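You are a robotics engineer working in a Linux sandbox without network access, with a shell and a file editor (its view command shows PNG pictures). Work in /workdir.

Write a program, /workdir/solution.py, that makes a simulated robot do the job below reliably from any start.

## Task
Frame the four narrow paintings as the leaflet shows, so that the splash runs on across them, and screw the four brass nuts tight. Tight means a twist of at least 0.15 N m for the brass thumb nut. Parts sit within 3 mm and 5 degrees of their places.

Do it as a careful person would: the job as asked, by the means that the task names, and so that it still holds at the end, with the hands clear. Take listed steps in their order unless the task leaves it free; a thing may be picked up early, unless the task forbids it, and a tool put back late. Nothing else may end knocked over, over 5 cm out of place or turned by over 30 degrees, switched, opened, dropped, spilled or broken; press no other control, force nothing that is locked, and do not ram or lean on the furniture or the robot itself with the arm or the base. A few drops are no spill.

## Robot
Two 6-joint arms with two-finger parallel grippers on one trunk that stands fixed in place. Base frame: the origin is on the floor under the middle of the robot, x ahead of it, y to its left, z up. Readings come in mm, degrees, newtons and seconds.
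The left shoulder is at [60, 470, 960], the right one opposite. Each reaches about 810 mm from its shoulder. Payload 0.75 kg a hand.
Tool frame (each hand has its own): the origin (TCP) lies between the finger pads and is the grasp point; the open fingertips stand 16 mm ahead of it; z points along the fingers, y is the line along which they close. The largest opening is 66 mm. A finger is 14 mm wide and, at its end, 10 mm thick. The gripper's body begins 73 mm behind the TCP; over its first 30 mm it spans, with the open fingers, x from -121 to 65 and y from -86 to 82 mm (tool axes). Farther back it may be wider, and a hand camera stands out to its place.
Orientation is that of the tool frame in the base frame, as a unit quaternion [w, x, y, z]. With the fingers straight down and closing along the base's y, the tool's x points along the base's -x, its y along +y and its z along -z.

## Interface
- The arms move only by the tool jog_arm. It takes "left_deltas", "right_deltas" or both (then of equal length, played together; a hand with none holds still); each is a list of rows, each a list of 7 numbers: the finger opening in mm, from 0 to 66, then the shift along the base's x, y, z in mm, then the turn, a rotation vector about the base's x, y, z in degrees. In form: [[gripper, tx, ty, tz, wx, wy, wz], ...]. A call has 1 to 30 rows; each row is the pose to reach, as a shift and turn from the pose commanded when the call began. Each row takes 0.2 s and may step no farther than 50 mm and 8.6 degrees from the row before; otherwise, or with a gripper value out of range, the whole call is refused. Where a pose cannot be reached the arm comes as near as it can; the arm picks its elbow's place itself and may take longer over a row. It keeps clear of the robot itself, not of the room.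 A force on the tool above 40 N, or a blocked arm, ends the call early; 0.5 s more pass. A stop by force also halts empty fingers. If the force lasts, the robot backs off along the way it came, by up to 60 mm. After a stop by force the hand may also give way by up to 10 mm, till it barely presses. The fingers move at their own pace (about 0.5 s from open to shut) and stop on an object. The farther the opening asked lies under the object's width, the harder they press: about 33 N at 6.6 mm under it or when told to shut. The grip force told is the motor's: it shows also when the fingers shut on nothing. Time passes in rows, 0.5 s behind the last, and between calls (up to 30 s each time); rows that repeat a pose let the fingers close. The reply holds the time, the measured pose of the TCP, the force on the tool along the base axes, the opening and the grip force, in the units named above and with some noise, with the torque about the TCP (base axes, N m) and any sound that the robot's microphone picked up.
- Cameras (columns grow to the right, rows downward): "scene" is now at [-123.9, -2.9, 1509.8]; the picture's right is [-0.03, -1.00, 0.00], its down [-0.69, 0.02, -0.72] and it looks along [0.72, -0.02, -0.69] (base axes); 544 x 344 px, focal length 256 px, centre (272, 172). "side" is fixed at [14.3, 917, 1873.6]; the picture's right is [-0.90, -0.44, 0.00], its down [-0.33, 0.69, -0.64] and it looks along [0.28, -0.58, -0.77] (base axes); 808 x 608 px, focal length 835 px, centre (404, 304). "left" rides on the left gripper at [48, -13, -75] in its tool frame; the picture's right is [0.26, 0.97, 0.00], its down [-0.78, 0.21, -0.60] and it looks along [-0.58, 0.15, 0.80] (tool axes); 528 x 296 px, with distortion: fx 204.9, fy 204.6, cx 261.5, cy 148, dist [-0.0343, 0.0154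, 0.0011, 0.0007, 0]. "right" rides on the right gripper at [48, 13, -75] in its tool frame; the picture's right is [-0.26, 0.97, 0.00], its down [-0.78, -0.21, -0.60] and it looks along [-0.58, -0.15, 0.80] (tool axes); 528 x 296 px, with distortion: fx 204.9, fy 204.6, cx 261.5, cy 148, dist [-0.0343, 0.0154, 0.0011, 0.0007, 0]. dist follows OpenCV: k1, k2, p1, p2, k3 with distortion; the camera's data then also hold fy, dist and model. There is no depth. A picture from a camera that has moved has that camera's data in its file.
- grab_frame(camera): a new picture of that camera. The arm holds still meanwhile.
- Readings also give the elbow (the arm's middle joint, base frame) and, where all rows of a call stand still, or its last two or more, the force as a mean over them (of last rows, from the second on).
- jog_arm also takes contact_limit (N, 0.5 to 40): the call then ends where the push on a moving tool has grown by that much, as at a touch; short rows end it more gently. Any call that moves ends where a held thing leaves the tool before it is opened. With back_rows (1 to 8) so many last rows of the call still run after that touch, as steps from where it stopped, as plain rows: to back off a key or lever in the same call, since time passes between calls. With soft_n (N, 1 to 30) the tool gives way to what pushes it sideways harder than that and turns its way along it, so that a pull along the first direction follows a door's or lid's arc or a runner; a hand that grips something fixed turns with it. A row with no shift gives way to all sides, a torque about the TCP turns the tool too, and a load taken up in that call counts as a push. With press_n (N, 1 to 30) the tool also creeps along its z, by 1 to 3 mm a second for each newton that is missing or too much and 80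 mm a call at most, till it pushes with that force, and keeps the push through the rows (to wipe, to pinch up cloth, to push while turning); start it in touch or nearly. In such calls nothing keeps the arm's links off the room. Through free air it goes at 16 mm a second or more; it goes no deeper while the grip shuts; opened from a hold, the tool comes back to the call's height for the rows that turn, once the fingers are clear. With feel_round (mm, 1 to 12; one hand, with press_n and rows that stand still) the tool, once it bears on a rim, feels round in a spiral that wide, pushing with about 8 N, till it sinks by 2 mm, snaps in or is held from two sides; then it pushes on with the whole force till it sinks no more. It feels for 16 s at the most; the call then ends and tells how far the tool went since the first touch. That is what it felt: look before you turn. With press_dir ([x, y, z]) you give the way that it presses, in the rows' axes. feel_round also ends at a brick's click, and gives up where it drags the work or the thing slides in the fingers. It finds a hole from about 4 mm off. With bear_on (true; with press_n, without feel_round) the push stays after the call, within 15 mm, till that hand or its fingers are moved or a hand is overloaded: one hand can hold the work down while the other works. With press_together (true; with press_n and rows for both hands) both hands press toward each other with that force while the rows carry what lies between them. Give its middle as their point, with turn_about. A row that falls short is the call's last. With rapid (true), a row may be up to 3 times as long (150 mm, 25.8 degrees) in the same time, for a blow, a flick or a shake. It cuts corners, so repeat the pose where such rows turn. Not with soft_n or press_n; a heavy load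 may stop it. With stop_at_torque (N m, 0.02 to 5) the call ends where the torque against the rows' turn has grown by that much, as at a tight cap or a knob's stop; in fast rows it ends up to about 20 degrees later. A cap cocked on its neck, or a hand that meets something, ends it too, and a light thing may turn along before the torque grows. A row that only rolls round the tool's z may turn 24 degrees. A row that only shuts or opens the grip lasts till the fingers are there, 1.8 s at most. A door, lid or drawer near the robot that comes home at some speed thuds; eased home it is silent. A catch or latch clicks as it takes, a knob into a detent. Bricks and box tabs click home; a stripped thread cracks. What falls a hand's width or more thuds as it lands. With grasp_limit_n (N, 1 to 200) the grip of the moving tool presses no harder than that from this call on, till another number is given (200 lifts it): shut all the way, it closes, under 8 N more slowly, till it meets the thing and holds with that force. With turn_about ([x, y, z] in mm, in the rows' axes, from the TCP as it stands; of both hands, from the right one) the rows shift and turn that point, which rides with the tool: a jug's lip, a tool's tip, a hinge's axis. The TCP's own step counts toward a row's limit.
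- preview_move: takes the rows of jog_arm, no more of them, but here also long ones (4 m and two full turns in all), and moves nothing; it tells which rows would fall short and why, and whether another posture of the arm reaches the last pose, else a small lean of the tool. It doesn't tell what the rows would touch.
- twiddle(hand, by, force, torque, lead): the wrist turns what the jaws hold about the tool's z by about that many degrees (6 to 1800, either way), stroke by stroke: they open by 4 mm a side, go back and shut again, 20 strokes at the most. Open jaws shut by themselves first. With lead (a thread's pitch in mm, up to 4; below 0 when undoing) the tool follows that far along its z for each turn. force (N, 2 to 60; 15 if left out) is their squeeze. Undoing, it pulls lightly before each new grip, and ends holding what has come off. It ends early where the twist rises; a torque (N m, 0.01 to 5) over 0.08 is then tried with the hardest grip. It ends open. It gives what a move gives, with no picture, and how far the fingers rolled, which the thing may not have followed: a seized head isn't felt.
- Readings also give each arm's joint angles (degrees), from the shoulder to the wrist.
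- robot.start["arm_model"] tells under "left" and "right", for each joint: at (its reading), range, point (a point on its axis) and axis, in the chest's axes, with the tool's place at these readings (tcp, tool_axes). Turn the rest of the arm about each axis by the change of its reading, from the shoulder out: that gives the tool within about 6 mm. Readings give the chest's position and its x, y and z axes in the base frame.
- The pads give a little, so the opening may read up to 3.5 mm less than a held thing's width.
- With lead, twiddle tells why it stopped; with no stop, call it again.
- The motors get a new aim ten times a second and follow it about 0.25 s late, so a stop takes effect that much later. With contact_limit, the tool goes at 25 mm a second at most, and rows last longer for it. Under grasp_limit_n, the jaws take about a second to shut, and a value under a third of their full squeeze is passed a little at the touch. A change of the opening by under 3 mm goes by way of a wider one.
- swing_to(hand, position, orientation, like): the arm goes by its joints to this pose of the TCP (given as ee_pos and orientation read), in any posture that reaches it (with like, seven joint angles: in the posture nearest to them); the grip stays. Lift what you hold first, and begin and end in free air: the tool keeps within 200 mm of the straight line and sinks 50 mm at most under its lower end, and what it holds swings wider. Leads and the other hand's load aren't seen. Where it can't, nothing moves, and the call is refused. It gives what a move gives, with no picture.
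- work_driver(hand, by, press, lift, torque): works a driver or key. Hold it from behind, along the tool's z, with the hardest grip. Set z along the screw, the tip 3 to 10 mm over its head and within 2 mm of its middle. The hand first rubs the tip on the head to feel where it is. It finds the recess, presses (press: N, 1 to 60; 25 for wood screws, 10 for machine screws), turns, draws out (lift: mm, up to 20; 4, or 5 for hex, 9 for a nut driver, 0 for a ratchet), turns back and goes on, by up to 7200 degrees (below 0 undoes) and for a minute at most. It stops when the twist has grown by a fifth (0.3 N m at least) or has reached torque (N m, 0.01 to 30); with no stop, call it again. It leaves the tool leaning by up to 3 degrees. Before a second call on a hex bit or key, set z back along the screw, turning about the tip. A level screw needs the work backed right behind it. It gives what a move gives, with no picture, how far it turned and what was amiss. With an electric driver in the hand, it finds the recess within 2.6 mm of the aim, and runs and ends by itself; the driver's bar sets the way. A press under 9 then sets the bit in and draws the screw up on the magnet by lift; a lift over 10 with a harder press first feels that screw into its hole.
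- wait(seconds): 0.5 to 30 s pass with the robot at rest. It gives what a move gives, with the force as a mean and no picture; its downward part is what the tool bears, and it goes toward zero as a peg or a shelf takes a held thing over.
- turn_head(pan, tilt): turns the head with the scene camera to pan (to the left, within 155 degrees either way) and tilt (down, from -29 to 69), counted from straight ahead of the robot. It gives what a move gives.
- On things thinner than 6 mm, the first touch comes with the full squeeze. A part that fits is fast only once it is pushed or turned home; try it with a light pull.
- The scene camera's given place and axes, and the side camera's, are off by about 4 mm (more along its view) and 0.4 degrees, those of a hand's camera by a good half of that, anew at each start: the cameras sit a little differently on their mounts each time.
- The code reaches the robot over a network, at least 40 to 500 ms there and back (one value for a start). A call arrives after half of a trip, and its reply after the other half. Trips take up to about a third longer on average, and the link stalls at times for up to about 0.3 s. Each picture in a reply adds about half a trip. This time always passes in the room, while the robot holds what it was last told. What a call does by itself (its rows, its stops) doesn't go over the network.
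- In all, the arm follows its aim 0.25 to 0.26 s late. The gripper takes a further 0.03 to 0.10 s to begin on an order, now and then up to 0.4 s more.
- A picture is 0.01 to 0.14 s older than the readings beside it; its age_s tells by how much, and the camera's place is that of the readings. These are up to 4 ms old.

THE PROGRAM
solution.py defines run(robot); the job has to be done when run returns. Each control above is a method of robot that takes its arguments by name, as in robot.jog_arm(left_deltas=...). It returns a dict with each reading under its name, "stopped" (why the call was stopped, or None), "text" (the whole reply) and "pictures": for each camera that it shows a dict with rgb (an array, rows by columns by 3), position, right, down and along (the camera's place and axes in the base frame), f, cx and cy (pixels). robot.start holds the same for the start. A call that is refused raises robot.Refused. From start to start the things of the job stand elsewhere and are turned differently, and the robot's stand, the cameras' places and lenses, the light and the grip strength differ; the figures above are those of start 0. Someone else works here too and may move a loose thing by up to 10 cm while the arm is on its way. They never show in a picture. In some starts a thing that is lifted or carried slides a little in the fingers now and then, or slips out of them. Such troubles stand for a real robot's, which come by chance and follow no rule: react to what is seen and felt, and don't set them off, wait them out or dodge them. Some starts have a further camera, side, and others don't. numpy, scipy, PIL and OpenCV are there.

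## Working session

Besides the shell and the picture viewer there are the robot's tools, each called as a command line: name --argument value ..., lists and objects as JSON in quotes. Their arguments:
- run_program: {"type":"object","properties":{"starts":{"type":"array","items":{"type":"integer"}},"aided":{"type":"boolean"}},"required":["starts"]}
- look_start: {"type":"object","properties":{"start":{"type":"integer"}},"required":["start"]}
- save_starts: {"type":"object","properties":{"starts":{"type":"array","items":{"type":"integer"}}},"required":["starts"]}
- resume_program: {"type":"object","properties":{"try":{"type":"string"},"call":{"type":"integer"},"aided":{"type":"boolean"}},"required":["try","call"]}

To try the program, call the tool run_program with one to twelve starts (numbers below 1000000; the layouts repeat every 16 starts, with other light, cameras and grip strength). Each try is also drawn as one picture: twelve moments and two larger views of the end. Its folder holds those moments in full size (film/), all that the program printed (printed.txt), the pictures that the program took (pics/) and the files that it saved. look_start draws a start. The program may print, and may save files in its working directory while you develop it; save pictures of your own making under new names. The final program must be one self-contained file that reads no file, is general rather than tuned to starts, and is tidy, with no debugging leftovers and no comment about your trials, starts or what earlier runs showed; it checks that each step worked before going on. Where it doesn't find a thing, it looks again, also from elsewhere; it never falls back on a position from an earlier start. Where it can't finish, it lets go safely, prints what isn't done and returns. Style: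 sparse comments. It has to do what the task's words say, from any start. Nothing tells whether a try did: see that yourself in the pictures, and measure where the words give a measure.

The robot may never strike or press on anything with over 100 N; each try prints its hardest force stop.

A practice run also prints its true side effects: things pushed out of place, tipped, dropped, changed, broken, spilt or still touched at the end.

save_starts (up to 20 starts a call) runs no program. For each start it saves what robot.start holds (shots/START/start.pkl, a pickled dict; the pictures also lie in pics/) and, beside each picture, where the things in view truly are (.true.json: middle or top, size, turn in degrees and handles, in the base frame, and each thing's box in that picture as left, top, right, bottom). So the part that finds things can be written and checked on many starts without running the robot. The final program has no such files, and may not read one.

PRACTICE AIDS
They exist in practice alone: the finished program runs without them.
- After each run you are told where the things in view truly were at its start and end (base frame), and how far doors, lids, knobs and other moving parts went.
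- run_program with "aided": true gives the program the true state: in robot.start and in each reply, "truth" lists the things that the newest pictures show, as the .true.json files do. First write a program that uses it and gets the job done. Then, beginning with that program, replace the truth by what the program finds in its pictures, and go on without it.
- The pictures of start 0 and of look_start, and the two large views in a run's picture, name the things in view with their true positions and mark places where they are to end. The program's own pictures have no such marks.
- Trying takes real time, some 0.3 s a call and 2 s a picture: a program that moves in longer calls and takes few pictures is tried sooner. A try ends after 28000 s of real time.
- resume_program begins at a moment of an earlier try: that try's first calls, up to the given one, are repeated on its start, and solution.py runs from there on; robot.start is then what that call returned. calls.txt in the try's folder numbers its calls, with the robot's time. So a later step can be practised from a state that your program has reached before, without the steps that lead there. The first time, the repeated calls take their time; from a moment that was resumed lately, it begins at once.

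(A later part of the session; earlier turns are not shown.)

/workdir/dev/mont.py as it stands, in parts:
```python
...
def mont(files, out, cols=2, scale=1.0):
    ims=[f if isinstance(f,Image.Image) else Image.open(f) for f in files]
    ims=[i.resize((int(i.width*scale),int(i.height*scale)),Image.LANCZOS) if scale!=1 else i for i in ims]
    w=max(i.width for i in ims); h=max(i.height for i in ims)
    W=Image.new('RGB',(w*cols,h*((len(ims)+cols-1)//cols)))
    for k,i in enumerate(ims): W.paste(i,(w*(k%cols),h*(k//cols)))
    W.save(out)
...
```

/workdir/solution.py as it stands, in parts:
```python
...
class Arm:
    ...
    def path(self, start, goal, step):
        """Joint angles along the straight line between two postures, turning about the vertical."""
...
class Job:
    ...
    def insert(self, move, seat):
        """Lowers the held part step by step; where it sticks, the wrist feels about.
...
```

run_program --starts '[1024,1027,1029,1030,1035,1039,1025,1032,1034,1038]' --aided false

```text
start 1024: the program ran to its end; ended at 1790 s after 755 calls; force stops 0; side effects: none; picture: runs/037_start1024/film.png
truly, at the start (base frame, mm): frame backboard middle [403.0, 45.0, 765.0], turned -90.0 degrees; mounting block middle [295.0, -216.0, 753.0], turned -82.0 degrees; narrow painting middle [489.0, 320.0, 754.0], turned 0.0 degrees; mounting block middle [381.0, -210.0, 753.0], turned -90.0 degrees; narrow painting middle [323.0, 320.0, 754.0], turned -180.0 degrees; mounting block middle [447.0, -501.0, 747.0], turned 19.0 degrees; narrow painting middle [626.0, 417.0, 754.0], turned 103.0 degrees; mounting block middle [497.0, -229.0, 753.0], turned -126.0 degrees; narrow painting middle [406.0, 320.0, 754.0], turned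 0.0 degrees; long frame rail middle [552.0, 45.0, 758.0], turned -90.0 degrees; short frame rail middle [423.0, -318.0, 758.0], turned 0.0 degrees; long frame rail middle [602.0, 45.0, 758.0], turned -90.0 degrees; short frame rail middle [423.0, -370.0, 758.0], turned 0.0 degrees; brass thumb nut middle [321.0, 426.0, 754.0], turned -93.0 degrees; brass thumb nut middle [391.0, 488.0, 754.0], turned -97.0 degrees; brass thumb nut middle [545.0, 535.0, 748.0], turned -91.0 degrees
truly, at the end (base frame, mm): frame backboard middle [393.0, 59.0, 765.0], turned -92.0 degrees; mounting block middle [390.0, -38.0, 759.0], turned 178.0 degrees; narrow painting middle [396.0, 156.0, 763.0], turned -92.0 degrees; mounting block middle [392.0, 27.0, 759.0], turned 178.0 degrees; narrow painting middle [394.0, 92.0, 763.0], turned -92.0 degrees; mounting block middle [396.0, 157.0, 759.0], turned 178.0 degrees; narrow painting middle [392.0, 26.0, 763.0], turned -92.0 degrees; mounting block middle [394.0, 92.0, 759.0], turned 178.0 degrees; narrow painting middle [390.0, -38.0, 763.0], turned -92.0 degrees; long frame rail middle [296.0, 63.0, 764.0], turned -92.0 degrees; short frame rail middle [388.0, -85.0, 764.0], turned -2.0 degrees; long frame rail middle [490.0, 56.0, 764.0], turned -92.0 degrees; short frame rail middle [397.0, 204.0, 764.0], turned 178.0 degrees; brass thumb nut middle [495.0, 201.0, 784.0], turned -110.0 degrees; brass thumb nut middle [485.0, -88.0, 784.0], turned 167.0 degrees; brass thumb nut middle [301.0, 207.0, 784.0], turned -160.0 degrees
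Setback: the left arm stopped in row 11 (left hand): the held thing left the tool.
Setback: the left arm stopped in row 10 (left hand): the held thing left the tool.
Setback: the right arm stopped in row 6 (right hand): the held thing left the tool.
The paintings are framed and the four nuts are tight.

start 1027: the program ran to its end; ended at 1582 s after 745 calls; force stops 0; side effects: none; picture: runs/037_start1027/film.png
truly, at the start (base frame, mm): frame backboard middle [403.0, -55.0, 765.0], turned -90.0 degrees; mounting block middle [313.0, -310.0, 753.0], turned -90.0 degrees; narrow painting middle [489.0, 220.0, 754.0], turned 0.0 degrees; mounting block middle [381.0, -310.0, 753.0], turned -90.0 degrees; narrow painting middle [323.0, 220.0, 754.0], turned -180.0 degrees; mounting block middle [449.0, -310.0, 753.0], turned -90.0 degrees; narrow painting middle [629.0, 216.0, 754.0], turned -106.0 degrees; mounting block middle [597.0, -308.0, 753.0], turned 67.0 degrees; narrow painting middle [410.0, 445.0, 752.0], turned -8.0 degrees; long frame rail middle [552.0, -55.0, 758.0], turned -90.0 degrees; short frame rail middle [423.0, -418.0, 758.0], turned 0.0 degrees; long frame rail middle [602.0, -55.0, 758.0], turned -90.0 degrees; short frame rail middle [364.0, -485.0, 758.0], turned -170.0 degrees; brass thumb nut middle [638.0, 350.0, 752.0], turned -55.0 degrees; brass thumb nut middle [548.0, 450.0, 748.0], turned 67.0 degrees; brass thumb nut middle [554.0, 360.0, 754.0], turned 154.0 degrees
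truly, at the end (base frame, mm): frame backboard middle [406.0, -47.0, 765.0], turned -87.0 degrees; mounting block middle [404.0, -15.0, 759.0], turned -177.0 degrees; narrow painting middle [401.0, 50.0, 763.0], turned -87.0 degrees; mounting block middle [408.0, -80.0, 759.0], turned -177.0 degrees; narrow painting middle [404.0, -15.0, 763.0], turned -87.0 degrees; mounting block middle [411.0, -145.0, 759.0], turned -177.0 degrees; narrow painting middle [408.0, -79.0, 763.0], turned -87.0 degrees; mounting block middle [401.0, 50.0, 759.0], turned 3.0 degrees; narrow painting middle [411.0, -145.0, 763.0], turned -87.0 degrees; long frame rail middle [309.0, -52.0, 764.0], turned -87.0 degrees; short frame rail middle [414.0, -191.0, 764.0], turned 3.0 degrees; long frame rail middle [503.0, -42.0, 764.0], turned -87.0 degrees; short frame rail middle [398.0, 97.0, 764.0], turned 3.0 degrees; brass thumb nut middle [317.0, -197.0, 784.0], turned -91.0 degrees; brass thumb nut middle [495.0, 102.0, 784.0], turned 29.0 degrees; brass thumb nut middle [510.0, -187.0, 784.0], turned 79.0 degrees
Setback: the left arm stopped in row 13 (left hand): the held thing left the tool.
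Setback: the right arm stopped in row 7 (right hand): the held thing left the tool.
Setback: a nut is not where it was.
The paintings are framed and the four nuts are tight.

start 1029: the program ran to its end; ended at 1447 s after 678 calls; force stops 0; side effects: none; picture: runs/037_start1029/film.png
truly, at the start (base frame, mm): frame backboard middle [403.0, -5.0, 765.0], turned -90.0 degrees; mounting block middle [332.0, -284.0, 753.0], turned 162.0 degrees; narrow painting middle [556.0, 264.0, 754.0], turned -30.0 degrees; mounting block middle [562.0, -292.0, 753.0], turned 38.0 degrees; narrow painting middle [323.0, 270.0, 754.0], turned -180.0 degrees; mounting block middle [449.0, -260.0, 753.0], turned -90.0 degrees; narrow painting middle [483.0, 450.0, 754.0], turned -176.0 degrees; mounting block middle [399.0, -534.0, 747.0], turned -42.0 degrees; narrow painting middle [406.0, 270.0, 754.0], turned 0.0 degrees; long frame rail middle [552.0, -5.0, 758.0], turned -90.0 degrees; short frame rail middle [423.0, -368.0, 758.0], turned 0.0 degrees; long frame rail middle [602.0, -5.0, 758.0], turned -90.0 degrees; short frame rail middle [423.0, -420.0, 758.0], turned 0.0 degrees; brass thumb nut middle [606.0, 433.0, 754.0], turned -135.0 degrees; brass thumb nut middle [557.0, 375.0, 754.0], turned 34.0 degrees; brass thumb nut middle [332.0, 483.0, 748.0], turned -139.0 degrees
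truly, at the end (base frame, mm): frame backboard middle [401.0, -1.0, 765.0], turned -92.0 degrees; mounting block middle [403.0, 96.0, 759.0], turned -2.0 degrees; narrow painting middle [403.0, 96.0, 763.0], turned -92.0 degrees; mounting block middle [401.0, 31.0, 759.0], turned -2.0 degrees; narrow painting middle [402.0, 31.0, 763.0], turned -91.0 degrees; mounting block middle [398.0, -99.0, 759.0], turned 178.0 degrees; narrow painting middle [400.0, -34.0, 763.0], turned -92.0 degrees; mounting block middle [400.0, -34.0, 759.0], turned -2.0 degrees; narrow painting middle [398.0, -99.0, 763.0], turned -92.0 degrees; long frame rail middle [304.0, 2.0, 764.0], turned -91.0 degrees; short frame rail middle [397.0, -146.0, 764.0], turned -2.0 degrees; long frame rail middle [498.0, -4.0, 764.0], turned -91.0 degrees; short frame rail middle [404.0, 143.0, 764.0], turned 178.0 degrees; brass thumb nut middle [308.0, 146.0, 784.0], turned 163.0 degrees; brass thumb nut middle [494.0, -148.0, 784.0], turned -44.0 degrees; brass thumb nut middle [501.0, 141.0, 784.0], turned 171.0 degrees
Setback: the right arm stopped in row 8 (right hand): the held thing left the tool.
Setback: a block is not where it was.
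Setback: a block slipped from the fingers.
The paintings are framed and the four nuts are tight.

start 1030: the program ran to its end; ended at 1365 s after 659 calls; force stops 0; side effects: none; picture: runs/037_start1030/film.png
truly, at the start (base frame, mm): frame backboard middle [403.0, -5.0, 765.0], turned -90.0 degrees; mounting block middle [313.0, -260.0, 753.0], turned -90.0 degrees; narrow painting middle [489.0, 270.0, 754.0], turned 0.0 degrees; mounting block middle [381.0, -260.0, 753.0], turned -90.0 degrees; narrow painting middle [323.0, 270.0, 754.0], turned -180.0 degrees; mounting block middle [449.0, -260.0, 753.0], turned -90.0 degrees; narrow painting middle [574.0, 260.0, 754.0], turned 6.0 degrees; mounting block middle [545.0, -246.0, 753.0], turned -170.0 degrees; narrow painting middle [406.0, 270.0, 754.0], turned 0.0 degrees; long frame rail middle [552.0, -5.0, 758.0], turned -90.0 degrees; short frame rail middle [423.0, -368.0, 758.0], turned 0.0 degrees; long frame rail middle [602.0, -5.0, 758.0], turned -90.0 degrees; short frame rail middle [365.0, -465.0, 756.0], turned 172.0 degrees; brass thumb nut middle [426.0, 382.0, 754.0], turned -45.0 degrees; brass thumb nut middle [414.0, 522.0, 748.0], turned 58.0 degrees; brass thumb nut middle [489.0, 452.0, 752.0], turned 81.0 degrees
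truly, at the end (base frame, mm): frame backboard middle [401.0, -7.0, 765.0], turned -91.0 degrees; mounting block middle [403.0, 90.0, 759.0], turned -1.0 degrees; narrow painting middle [403.0, 90.0, 763.0], turned -91.0 degrees; mounting block middle [401.0, -40.0, 759.0], turned 179.0 degrees; narrow painting middle [402.0, 25.0, 763.0], turned -91.0 degrees; mounting block middle [400.0, -105.0, 759.0], turned 179.0 degrees; narrow painting middle [401.0, -40.0, 763.0], turned -91.0 degrees; mounting block middle [402.0, 25.0, 759.0], turned 179.0 degrees; narrow painting middle [400.0, -104.0, 763.0], turned -91.0 degrees; long frame rail middle [304.0, -5.0, 764.0], turned -91.0 degrees; short frame rail middle [399.0, -151.0, 764.0], turned -1.0 degrees; long frame rail middle [498.0, -9.0, 764.0], turned -91.0 degrees; short frame rail middle [404.0, 137.0, 764.0], turned -1.0 degrees; brass thumb nut middle [501.0, 136.0, 784.0], turned -95.0 degrees; brass thumb nut middle [307.0, 139.0, 784.0], turned -18.0 degrees; brass thumb nut middle [302.0, -150.0, 784.0], turned 96.0 degrees
The paintings are framed and the four nuts are tight.

start 1035: the program ran to its end; ended at 1410 s after 698 calls; force stops 0; side effects: none; picture: runs/037_start1035/film.png
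truly, at the start (base frame, mm): frame backboard middle [403.0, 95.0, 765.0], turned -90.0 degrees; mounting block middle [313.0, -160.0, 753.0], turned -90.0 degrees; narrow painting middle [489.0, 370.0, 754.0], turned 0.0 degrees; mounting block middle [381.0, -160.0, 753.0], turned -90.0 degrees; narrow painting middle [324.0, 392.0, 754.0], turned 175.0 degrees; mounting block middle [449.0, -160.0, 753.0], turned -90.0 degrees; narrow painting middle [572.0, 370.0, 754.0], turned 180.0 degrees; mounting block middle [548.0, -144.0, 753.0], turned -122.0 degrees; narrow painting middle [406.0, 370.0, 754.0], turned 0.0 degrees; long frame rail middle [552.0, 95.0, 758.0], turned -90.0 degrees; short frame rail middle [423.0, -268.0, 758.0], turned 0.0 degrees; long frame rail middle [602.0, 95.0, 758.0], turned -90.0 degrees; short frame rail middle [429.0, -366.0, 757.0], turned -14.0 degrees; brass thumb nut middle [338.0, 578.0, 748.0], turned 165.0 degrees; brass thumb nut middle [482.0, 585.0, 748.0], turned 147.0 degrees; brass thumb nut middle [641.0, 343.0, 751.0], turned 88.0 degrees
truly, at the end (base frame, mm): frame backboard middle [408.0, 59.0, 765.0], turned -98.0 degrees; mounting block middle [421.0, 156.0, 759.0], turned -8.0 degrees; narrow painting middle [421.0, 156.0, 763.0], turned -98.0 degrees; mounting block middle [412.0, 91.0, 759.0], turned 172.0 degrees; narrow painting middle [412.0, 91.0, 763.0], turned -98.0 degrees; mounting block middle [394.0, -37.0, 759.0], turned 172.0 degrees; narrow painting middle [403.0, 27.0, 763.0], turned -98.0 degrees; mounting block middle [403.0, 27.0, 759.0], turned 172.0 degrees; narrow painting middle [394.0, -37.0, 763.0], turned -98.0 degrees; long frame rail middle [312.0, 72.0, 764.0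], turned -98.0 degrees; short frame rail middle [427.0, 202.0, 764.0], turned 172.0 degrees; long frame rail middle [504.0, 45.0, 764.0], turned -98.0 degrees; short frame rail middle [388.0, -84.0, 764.0], turned -8.0 degrees; brass thumb nut middle [484.0, -98.0, 784.0], turned 76.0 degrees; brass thumb nut middle [524.0, 189.0, 784.0], turned 91.0 degrees; brass thumb nut middle [292.0, -71.0, 784.0], turned -154.0 degrees
The paintings are framed and the four nuts are tight.

start 1039: the program ran to its end; ended at 1376 s after 638 calls; force stops 0; side effects: none; picture: runs/037_start1039/film.png
truly, at the start (base frame, mm): frame backboard middle [403.0, 45.0, 765.0], turned -90.0 degrees; mounting block middle [313.0, -210.0, 753.0], turned -90.0 degrees; narrow painting middle [688.0, 364.0, 748.0], turned 7.0 degrees; mounting block middle [381.0, -210.0, 753.0], turned -90.0 degrees; narrow painting middle [323.0, 320.0, 754.0], turned -180.0 degrees; mounting block middle [582.0, -198.0, 753.0], turned -105.0 degrees; narrow painting middle [529.0, 312.0, 754.0], turned 71.0 degrees; mounting block middle [517.0, -210.0, 753.0], turned -90.0 degrees; narrow painting middle [406.0, 320.0, 754.0], turned 0.0 degrees; long frame rail middle [552.0, 45.0, 758.0], turned -90.0 degrees; short frame rail middle [423.0, -318.0, 758.0], turned 0.0 degrees; long frame rail middle [602.0, 45.0, 758.0], turned -90.0 degrees; short frame rail middle [453.0, -386.0, 758.0], turned 1.0 degrees; brass thumb nut middle [394.0, 568.0, 748.0], turned -158.0 degrees; brass thumb nut middle [442.0, 545.0, 748.0], turned -143.0 degrees; brass thumb nut middle [342.0, 537.0, 748.0], turned 172.0 degrees
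truly, at the end (base frame, mm): frame backboard middle [397.0, 43.0, 765.0], turned -92.0 degrees; mounting block middle [396.0, 11.0, 759.0], turned 178.0 degrees; narrow painting middle [399.0, 141.0, 763.0], turned -92.0 degrees; mounting block middle [400.0, 141.0, 759.0], turned -2.0 degrees; narrow painting middle [397.0, 75.0, 763.0], turned -92.0 degrees; mounting block middle [398.0, 76.0, 759.0], turned 178.0 degrees; narrow painting middle [396.0, 11.0, 763.0], turned -92.0 degrees; mounting block middle [394.0, -54.0, 759.0], turned 178.0 degrees; narrow painting middle [394.0, -54.0, 763.0], turned -92.0 degrees; long frame rail middle [300.0, 46.0, 764.0], turned -92.0 degrees; short frame rail middle [392.0, -102.0, 764.0], turned -2.0 degrees; long frame rail middle [494.0, 39.0, 764.0], turned -92.0 degrees; short frame rail middle [401.0, 188.0, 764.0], turned 178.0 degrees; brass thumb nut middle [489.0, -104.0, 784.0], turned 110.0 degrees; brass thumb nut middle [305.0, 191.0, 784.0], turned 144.0 degrees; brass thumb nut middle [498.0, 184.0, 784.0], turned 122.0 degrees
The paintings are framed and the four nuts are tight.

start 1025: the program ran to its end; ended at 1845 s after 779 calls; force stops 0; side effects: none; picture: runs/037_start1025/film.png
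truly, at the start (base frame, mm): frame backboard middle [403.0, -5.0, 765.0], turned -90.0 degrees; mounting block middle [313.0, -260.0, 753.0], turned -90.0 degrees; narrow painting middle [489.0, 270.0, 754.0], turned 0.0 degrees; mounting block middle [428.0, -320.0, 753.0], turned 2.0 degrees; narrow painting middle [301.0, 248.0, 754.0], turned -12.0 degrees; mounting block middle [459.0, -510.0, 751.0], turned -121.0 degrees; narrow painting middle [630.0, 299.0, 754.0], turned -152.0 degrees; mounting block middle [584.0, -256.0, 753.0], turned 119.0 degrees; narrow painting middle [406.0, 270.0, 754.0], turned 0.0 degrees; long frame rail middle [552.0, -5.0, 758.0], turned -90.0 degrees; short frame rail middle [423.0, -368.0, 758.0], turned 0.0 degrees; long frame rail middle [602.0, -5.0, 758.0], turned -90.0 degrees; short frame rail middle [423.0, -420.0, 758.0], turned 0.0 degrees; brass thumb nut middle [629.0, 415.0, 754.0], turned -162.0 degrees; brass thumb nut middle [419.0, 471.0, 748.0], turned -59.0 degrees; brass thumb nut middle [369.0, 470.0, 748.0], turned 47.0 degrees
truly, at the end (base frame, mm): frame backboard middle [396.0, -11.0, 765.0], turned -92.0 degrees; mounting block middle [401.0, 86.0, 759.0], turned -2.0 degrees; narrow painting middle [401.0, 86.0, 763.0], turned -92.0 degrees; mounting block middle [398.0, 22.0, 759.0], turned -3.0 degrees; narrow painting middle [398.0, 22.0, 763.0], turned -93.0 degrees; mounting block middle [395.0, -43.0, 759.0], turned -3.0 degrees; narrow painting middle [395.0, -43.0, 763.0], turned -93.0 degrees; mounting block middle [392.0, -108.0, 759.0], turned 177.0 degrees; narrow painting middle [392.0, -108.0, 763.0], turned -93.0 degrees; long frame rail middle [299.0, -7.0, 764.0],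 turned -93.0 degrees; short frame rail middle [390.0, -156.0, 764.0], turned -3.0 degrees; long frame rail middle [493.0, -15.0, 764.0], turned -92.0 degrees; short frame rail middle [402.0, 133.0, 764.0], turned 177.0 degrees; brass thumb nut middle [293.0, -151.0, 784.0], turned 152.0 degrees; brass thumb nut middle [499.0, 129.0, 784.0], turned -122.0 degrees; brass thumb nut middle [306.0, 137.0, 784.0], turned -27.0 degrees
Setback: the right arm stopped in row 8 (right hand): the held thing left the tool.
Setback: the right arm stopped in row 8 (right hand): the held thing left the tool.
Setback: a nut was not gripped well.
The paintings are framed and the four nuts are tight.

start 1032: the program ran to its end; ended at 1695 s after 700 calls; force stops 0; side effects: none; picture: runs/037_start1032/film.png
truly, at the start (base frame, mm): frame backboard middle [403.0, -105.0, 765.0], turned -90.0 degrees; mounting block middle [313.0, -360.0, 753.0], turned -90.0 degrees; narrow painting middle [475.0, 376.0, 752.0], turned -11.0 degrees; mounting block middle [381.0, -382.0, 753.0], turned -73.0 degrees; narrow painting middle [323.0, 170.0, 754.0], turned -180.0 degrees; mounting block middle [449.0, -360.0, 753.0], turned -90.0 degrees; narrow painting middle [624.0, 214.0, 754.0], turned -17.0 degrees; mounting block middle [426.0, -635.0, 747.0], turned 150.0 degrees; narrow painting middle [441.0, 203.0, 754.0], turned -12.0 degrees; long frame rail middle [552.0, -105.0, 758.0], turned -90.0 degrees; short frame rail middle [581.0, -372.0, 758.0], turned 18.0 degrees; long frame rail middle [602.0, -105.0, 758.0], turned -90.0 degrees; short frame rail middle [423.0, -520.0, 758.0], turned 0.0 degrees; brass thumb nut middle [567.0, 96.0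, 754.0], turned 178.0 degrees; brass thumb nut middle [346.0, 401.0, 748.0], turned 67.0 degrees; brass thumb nut middle [302.0, 389.0, 748.0], turned -53.0 degrees
truly, at the end (base frame, mm): frame backboard middle [407.0, -65.0, 765.0], turned -82.0 degrees; narrow painting middle [393.0, 31.0, 763.0], turned -82.0 degrees; mounting block middle [411.0, -97.0, 759.0], turned 8.0 degrees; narrow painting middle [402.0, -33.0, 763.0], turned -82.0 degrees; mounting block middle [420.0, -161.0, 759.0], turned 8.0 degrees; narrow painting middle [411.0, -97.0, 763.0], turned -82.0 degrees; mounting block middle [393.0, 32.0, 759.0], turned -172.0 degrees; narrow painting middle [420.0, -162.0, 763.0], turned -82.0 degrees; long frame rail middle [311.0, -79.0, 764.0], turned -82.0 degrees; short frame rail middle [427.0, -208.0, 764.0], turned 8.0 degrees; long frame rail middle [503.0, -51.0, 764.0], turned -82.0 degrees; short frame rail middle [386.0, 78.0, 764.0], turned 8.0 degrees; brass thumb nut middle [331.0, -222.0, 784.0], turned 118.0 degrees; brass thumb nut middle [482.0, 92.0, 784.0], turned 20.0 degrees; brass thumb nut middle [523.0, -194.0, 784.0], turned -158.0 degrees; brass thumb nut middle [290.0, 65.0, 784.0], turned -131.0 degrees
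Setback: a painting does not go in.
The paintings are framed and the four nuts are tight.

start 1034: the program ran to its end; ended at 1714 s after 718 calls; force stops 0; side effects: none; picture: runs/037_start1034/film.png
truly, at the start (base frame, mm): frame backboard middle [403.0, -5.0, 765.0], turned -90.0 degrees; mounting block middle [313.0, -260.0, 753.0], turned -90.0 degrees; narrow painting middle [655.0, 334.0, 752.0], turned -167.0 degrees; mounting block middle [430.0, -246.0, 753.0], turned 98.0 degrees; narrow painting middle [323.0, 270.0, 754.0], turned -180.0 degrees; mounting block middle [612.0, -285.0, 753.0], turned -92.0 degrees; narrow painting middle [572.0, 270.0, 754.0], turned -180.0 degrees; mounting block middle [517.0, -260.0, 753.0], turned -90.0 degrees; narrow painting middle [442.0, 315.0, 754.0], turned -56.0 degrees; long frame rail middle [552.0, -5.0, 758.0], turned -90.0 degrees; short frame rail middle [376.0, -526.0, 752.0], turned 174.0 degrees; long frame rail middle [602.0, -5.0, 758.0], turned -90.0 degrees; short frame rail middle [475.0, -393.0, 758.0], turned 24.0 degrees; brass thumb nut middle [334.0, 528.0, 748.0], turned -80.0 degrees; brass thumb nut middle [362.0, 485.0, 748.0], turned -74.0 degrees; brass thumb nut middle [588.0, 489.0, 748.0], turned -136.0 degrees
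truly, at the end (base frame, mm): frame backboard middle [416.0, 5.0, 765.0], turned -90.0 degrees; mounting block middle [416.0, 103.0, 759.0], turned 0.0 degrees; narrow painting middle [417.0, 103.0, 763.0], turned -90.0 degrees; mounting block middle [416.0, -27.0, 759.0], turned 0.0 degrees; narrow painting middle [417.0, 38.0, 763.0], turned -90.0 degrees; mounting block middle [416.0, -92.0, 759.0], turned 180.0 degrees; narrow painting middle [416.0, -28.0, 763.0], turned -90.0 degrees; mounting block middle [416.0, 38.0, 759.0], turned -180.0 degrees; narrow painting middle [416.0, -92.0, 763.0], turned -90.0 degrees; long frame rail middle [319.0, 5.0, 764.0], turned -90.0 degrees; short frame rail middle [416.0, 150.0, 764.0], turned 0.0 degrees; long frame rail middle [513.0, 5.0, 764.0], turned -90.0 degrees; short frame rail middle [416.0, -139.0, 764.0], turned 0.0 degrees; brass thumb nut middle [513.0, -139.0, 784.0], turned 172.0 degrees; brass thumb nut middle [319.0, 150.0, 784.0], turned -139.0 degrees; brass thumb nut middle [513.0, 150.0, 784.0], turned 177.0 degrees
Setback: the right arm stopped in row 1 (right hand): the held thing left the tool.
Setback: a short rail does not go in.
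Setback: the left arm fell short.
The paintings are framed and the four nuts are tight.

start 1038: the program ran to its end; ended at 1491 s after 638 calls; force stops 0; side effects: none; picture: runs/037_start1038/film.png
truly, at the start (base frame, mm): frame backboard middle [403.0, -5.0, 765.0], turned -90.0 degrees; mounting block middle [313.0, -260.0, 753.0], turned -90.0 degrees; narrow painting middle [489.0, 270.0, 754.0], turned 0.0 degrees; mounting block middle [381.0, -260.0, 753.0], turned -90.0 degrees; narrow painting middle [323.0, 270.0, 754.0], turned -180.0 degrees; mounting block middle [474.0, -282.0, 753.0], turned 11.0 degrees; narrow painting middle [597.0, 340.0, 754.0], turned -154.0 degrees; mounting block middle [498.0, -508.0, 747.0], turned 21.0 degrees; narrow painting middle [406.0, 270.0, 754.0], turned 0.0 degrees; long frame rail middle [552.0, -5.0, 758.0], turned -90.0 degrees; short frame rail middle [423.0, -368.0, 758.0], turned 0.0 degrees; long frame rail middle [602.0, -5.0, 758.0], turned -90.0 degrees; short frame rail middle [423.0, -420.0, 758.0], turned 0.0 degrees; brass thumb nut middle [306.0, 406.0, 754.0], turned -113.0 degrees; brass thumb nut middle [330.0, 500.0, 748.0], turned 125.0 degrees; brass thumb nut middle [461.0, 452.0, 752.0], turned -5.0 degrees
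truly, at the end (base frame, mm): frame backboard middle [406.0, -14.0, 765.0], turned -92.0 degrees; mounting block middle [404.0, -47.0, 759.0], turned 178.0 degrees; narrow painting middle [409.0, 83.0, 763.0], turned -92.0 degrees; mounting block middle [401.0, -112.0, 759.0], turned 178.0 degrees; narrow painting middle [407.0, 18.0, 763.0], turned -92.0 degrees; mounting block middle [407.0, 18.0, 759.0], turned -2.0 degrees; narrow painting middle [404.0, -47.0, 763.0], turned -93.0 degrees; mounting block middle [409.0, 83.0, 759.0], turned 178.0 degrees; narrow painting middle [402.0, -112.0, 763.0], turned -92.0 degrees; long frame rail middle [309.0, -10.0, 764.0], turned -92.0 degrees; short frame rail middle [399.0, -158.0, 764.0], turned -3.0 degrees; long frame rail middle [503.0, -18.0, 764.0], turned -92.0 degrees; short frame rail middle [412.0, 131.0, 764.0], turned 177.0 degrees; brass thumb nut middle [315.0, 134.0, 784.0], turned 179.0 degrees; brass thumb nut middle [496.0, -163.0, 784.0], turned 29.0 degrees; brass thumb nut middle [303.0, -155.0, 784.0], turned 23.0 degrees
The paintings are framed and the four nuts are tight.
```

```bash
cd /workdir; cmp solution.py dev/final_037.py && echo same; python - <<'E'
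from PIL import Image, ImageDraw
import glob,sys
sys.path.insert(0,'dev'); from mont import mont
ims=[]
for s in (1024,1027,1029,1030,1035,1039,1025,1032,1034,1038):
    f=sorted(glob.glob('runs/037_start%d/film/*.png'%s))[-1]
    im=Image.open(f).convert('RGB'); w,h=im.size
    c=im.crop((int(w*.33),int(h*.40),int(w*.67),int(h*.72))); c=c.resize((440,int(440*c.height/c.width)),Image.LANCZOS)
    ImageDraw.Draw(c).text((4,4),'%d %s'%(s,f.split('/')[-1]),fill=(255,0,0)); ims.append(c)
print(w,h)
mont(ims,'/tmp/m.png',3)
E
```

```text
same
640 400
```

View /tmp/m.png

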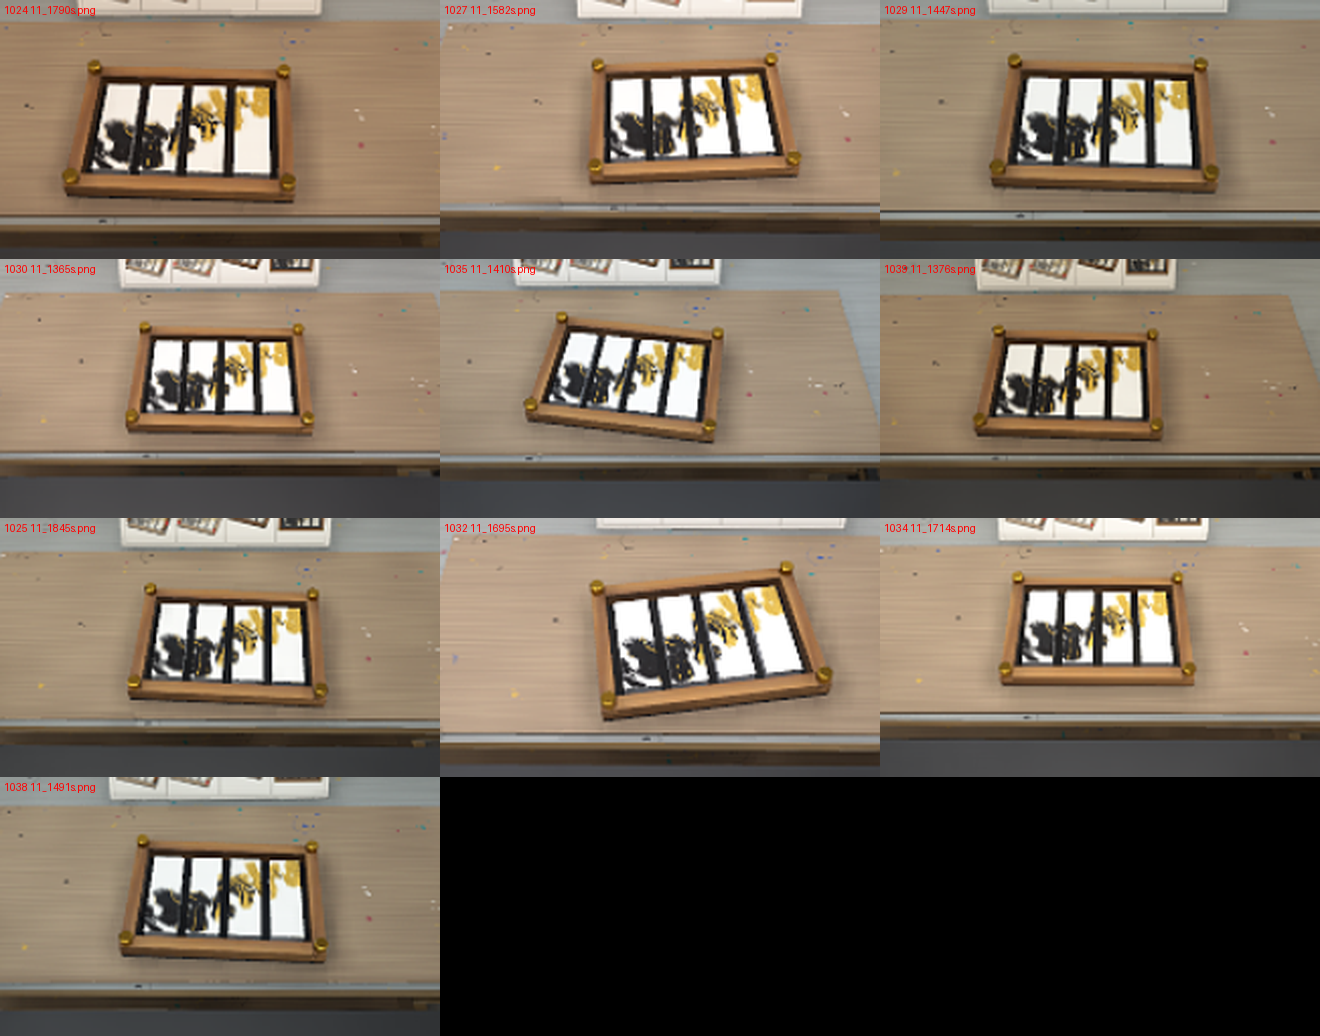

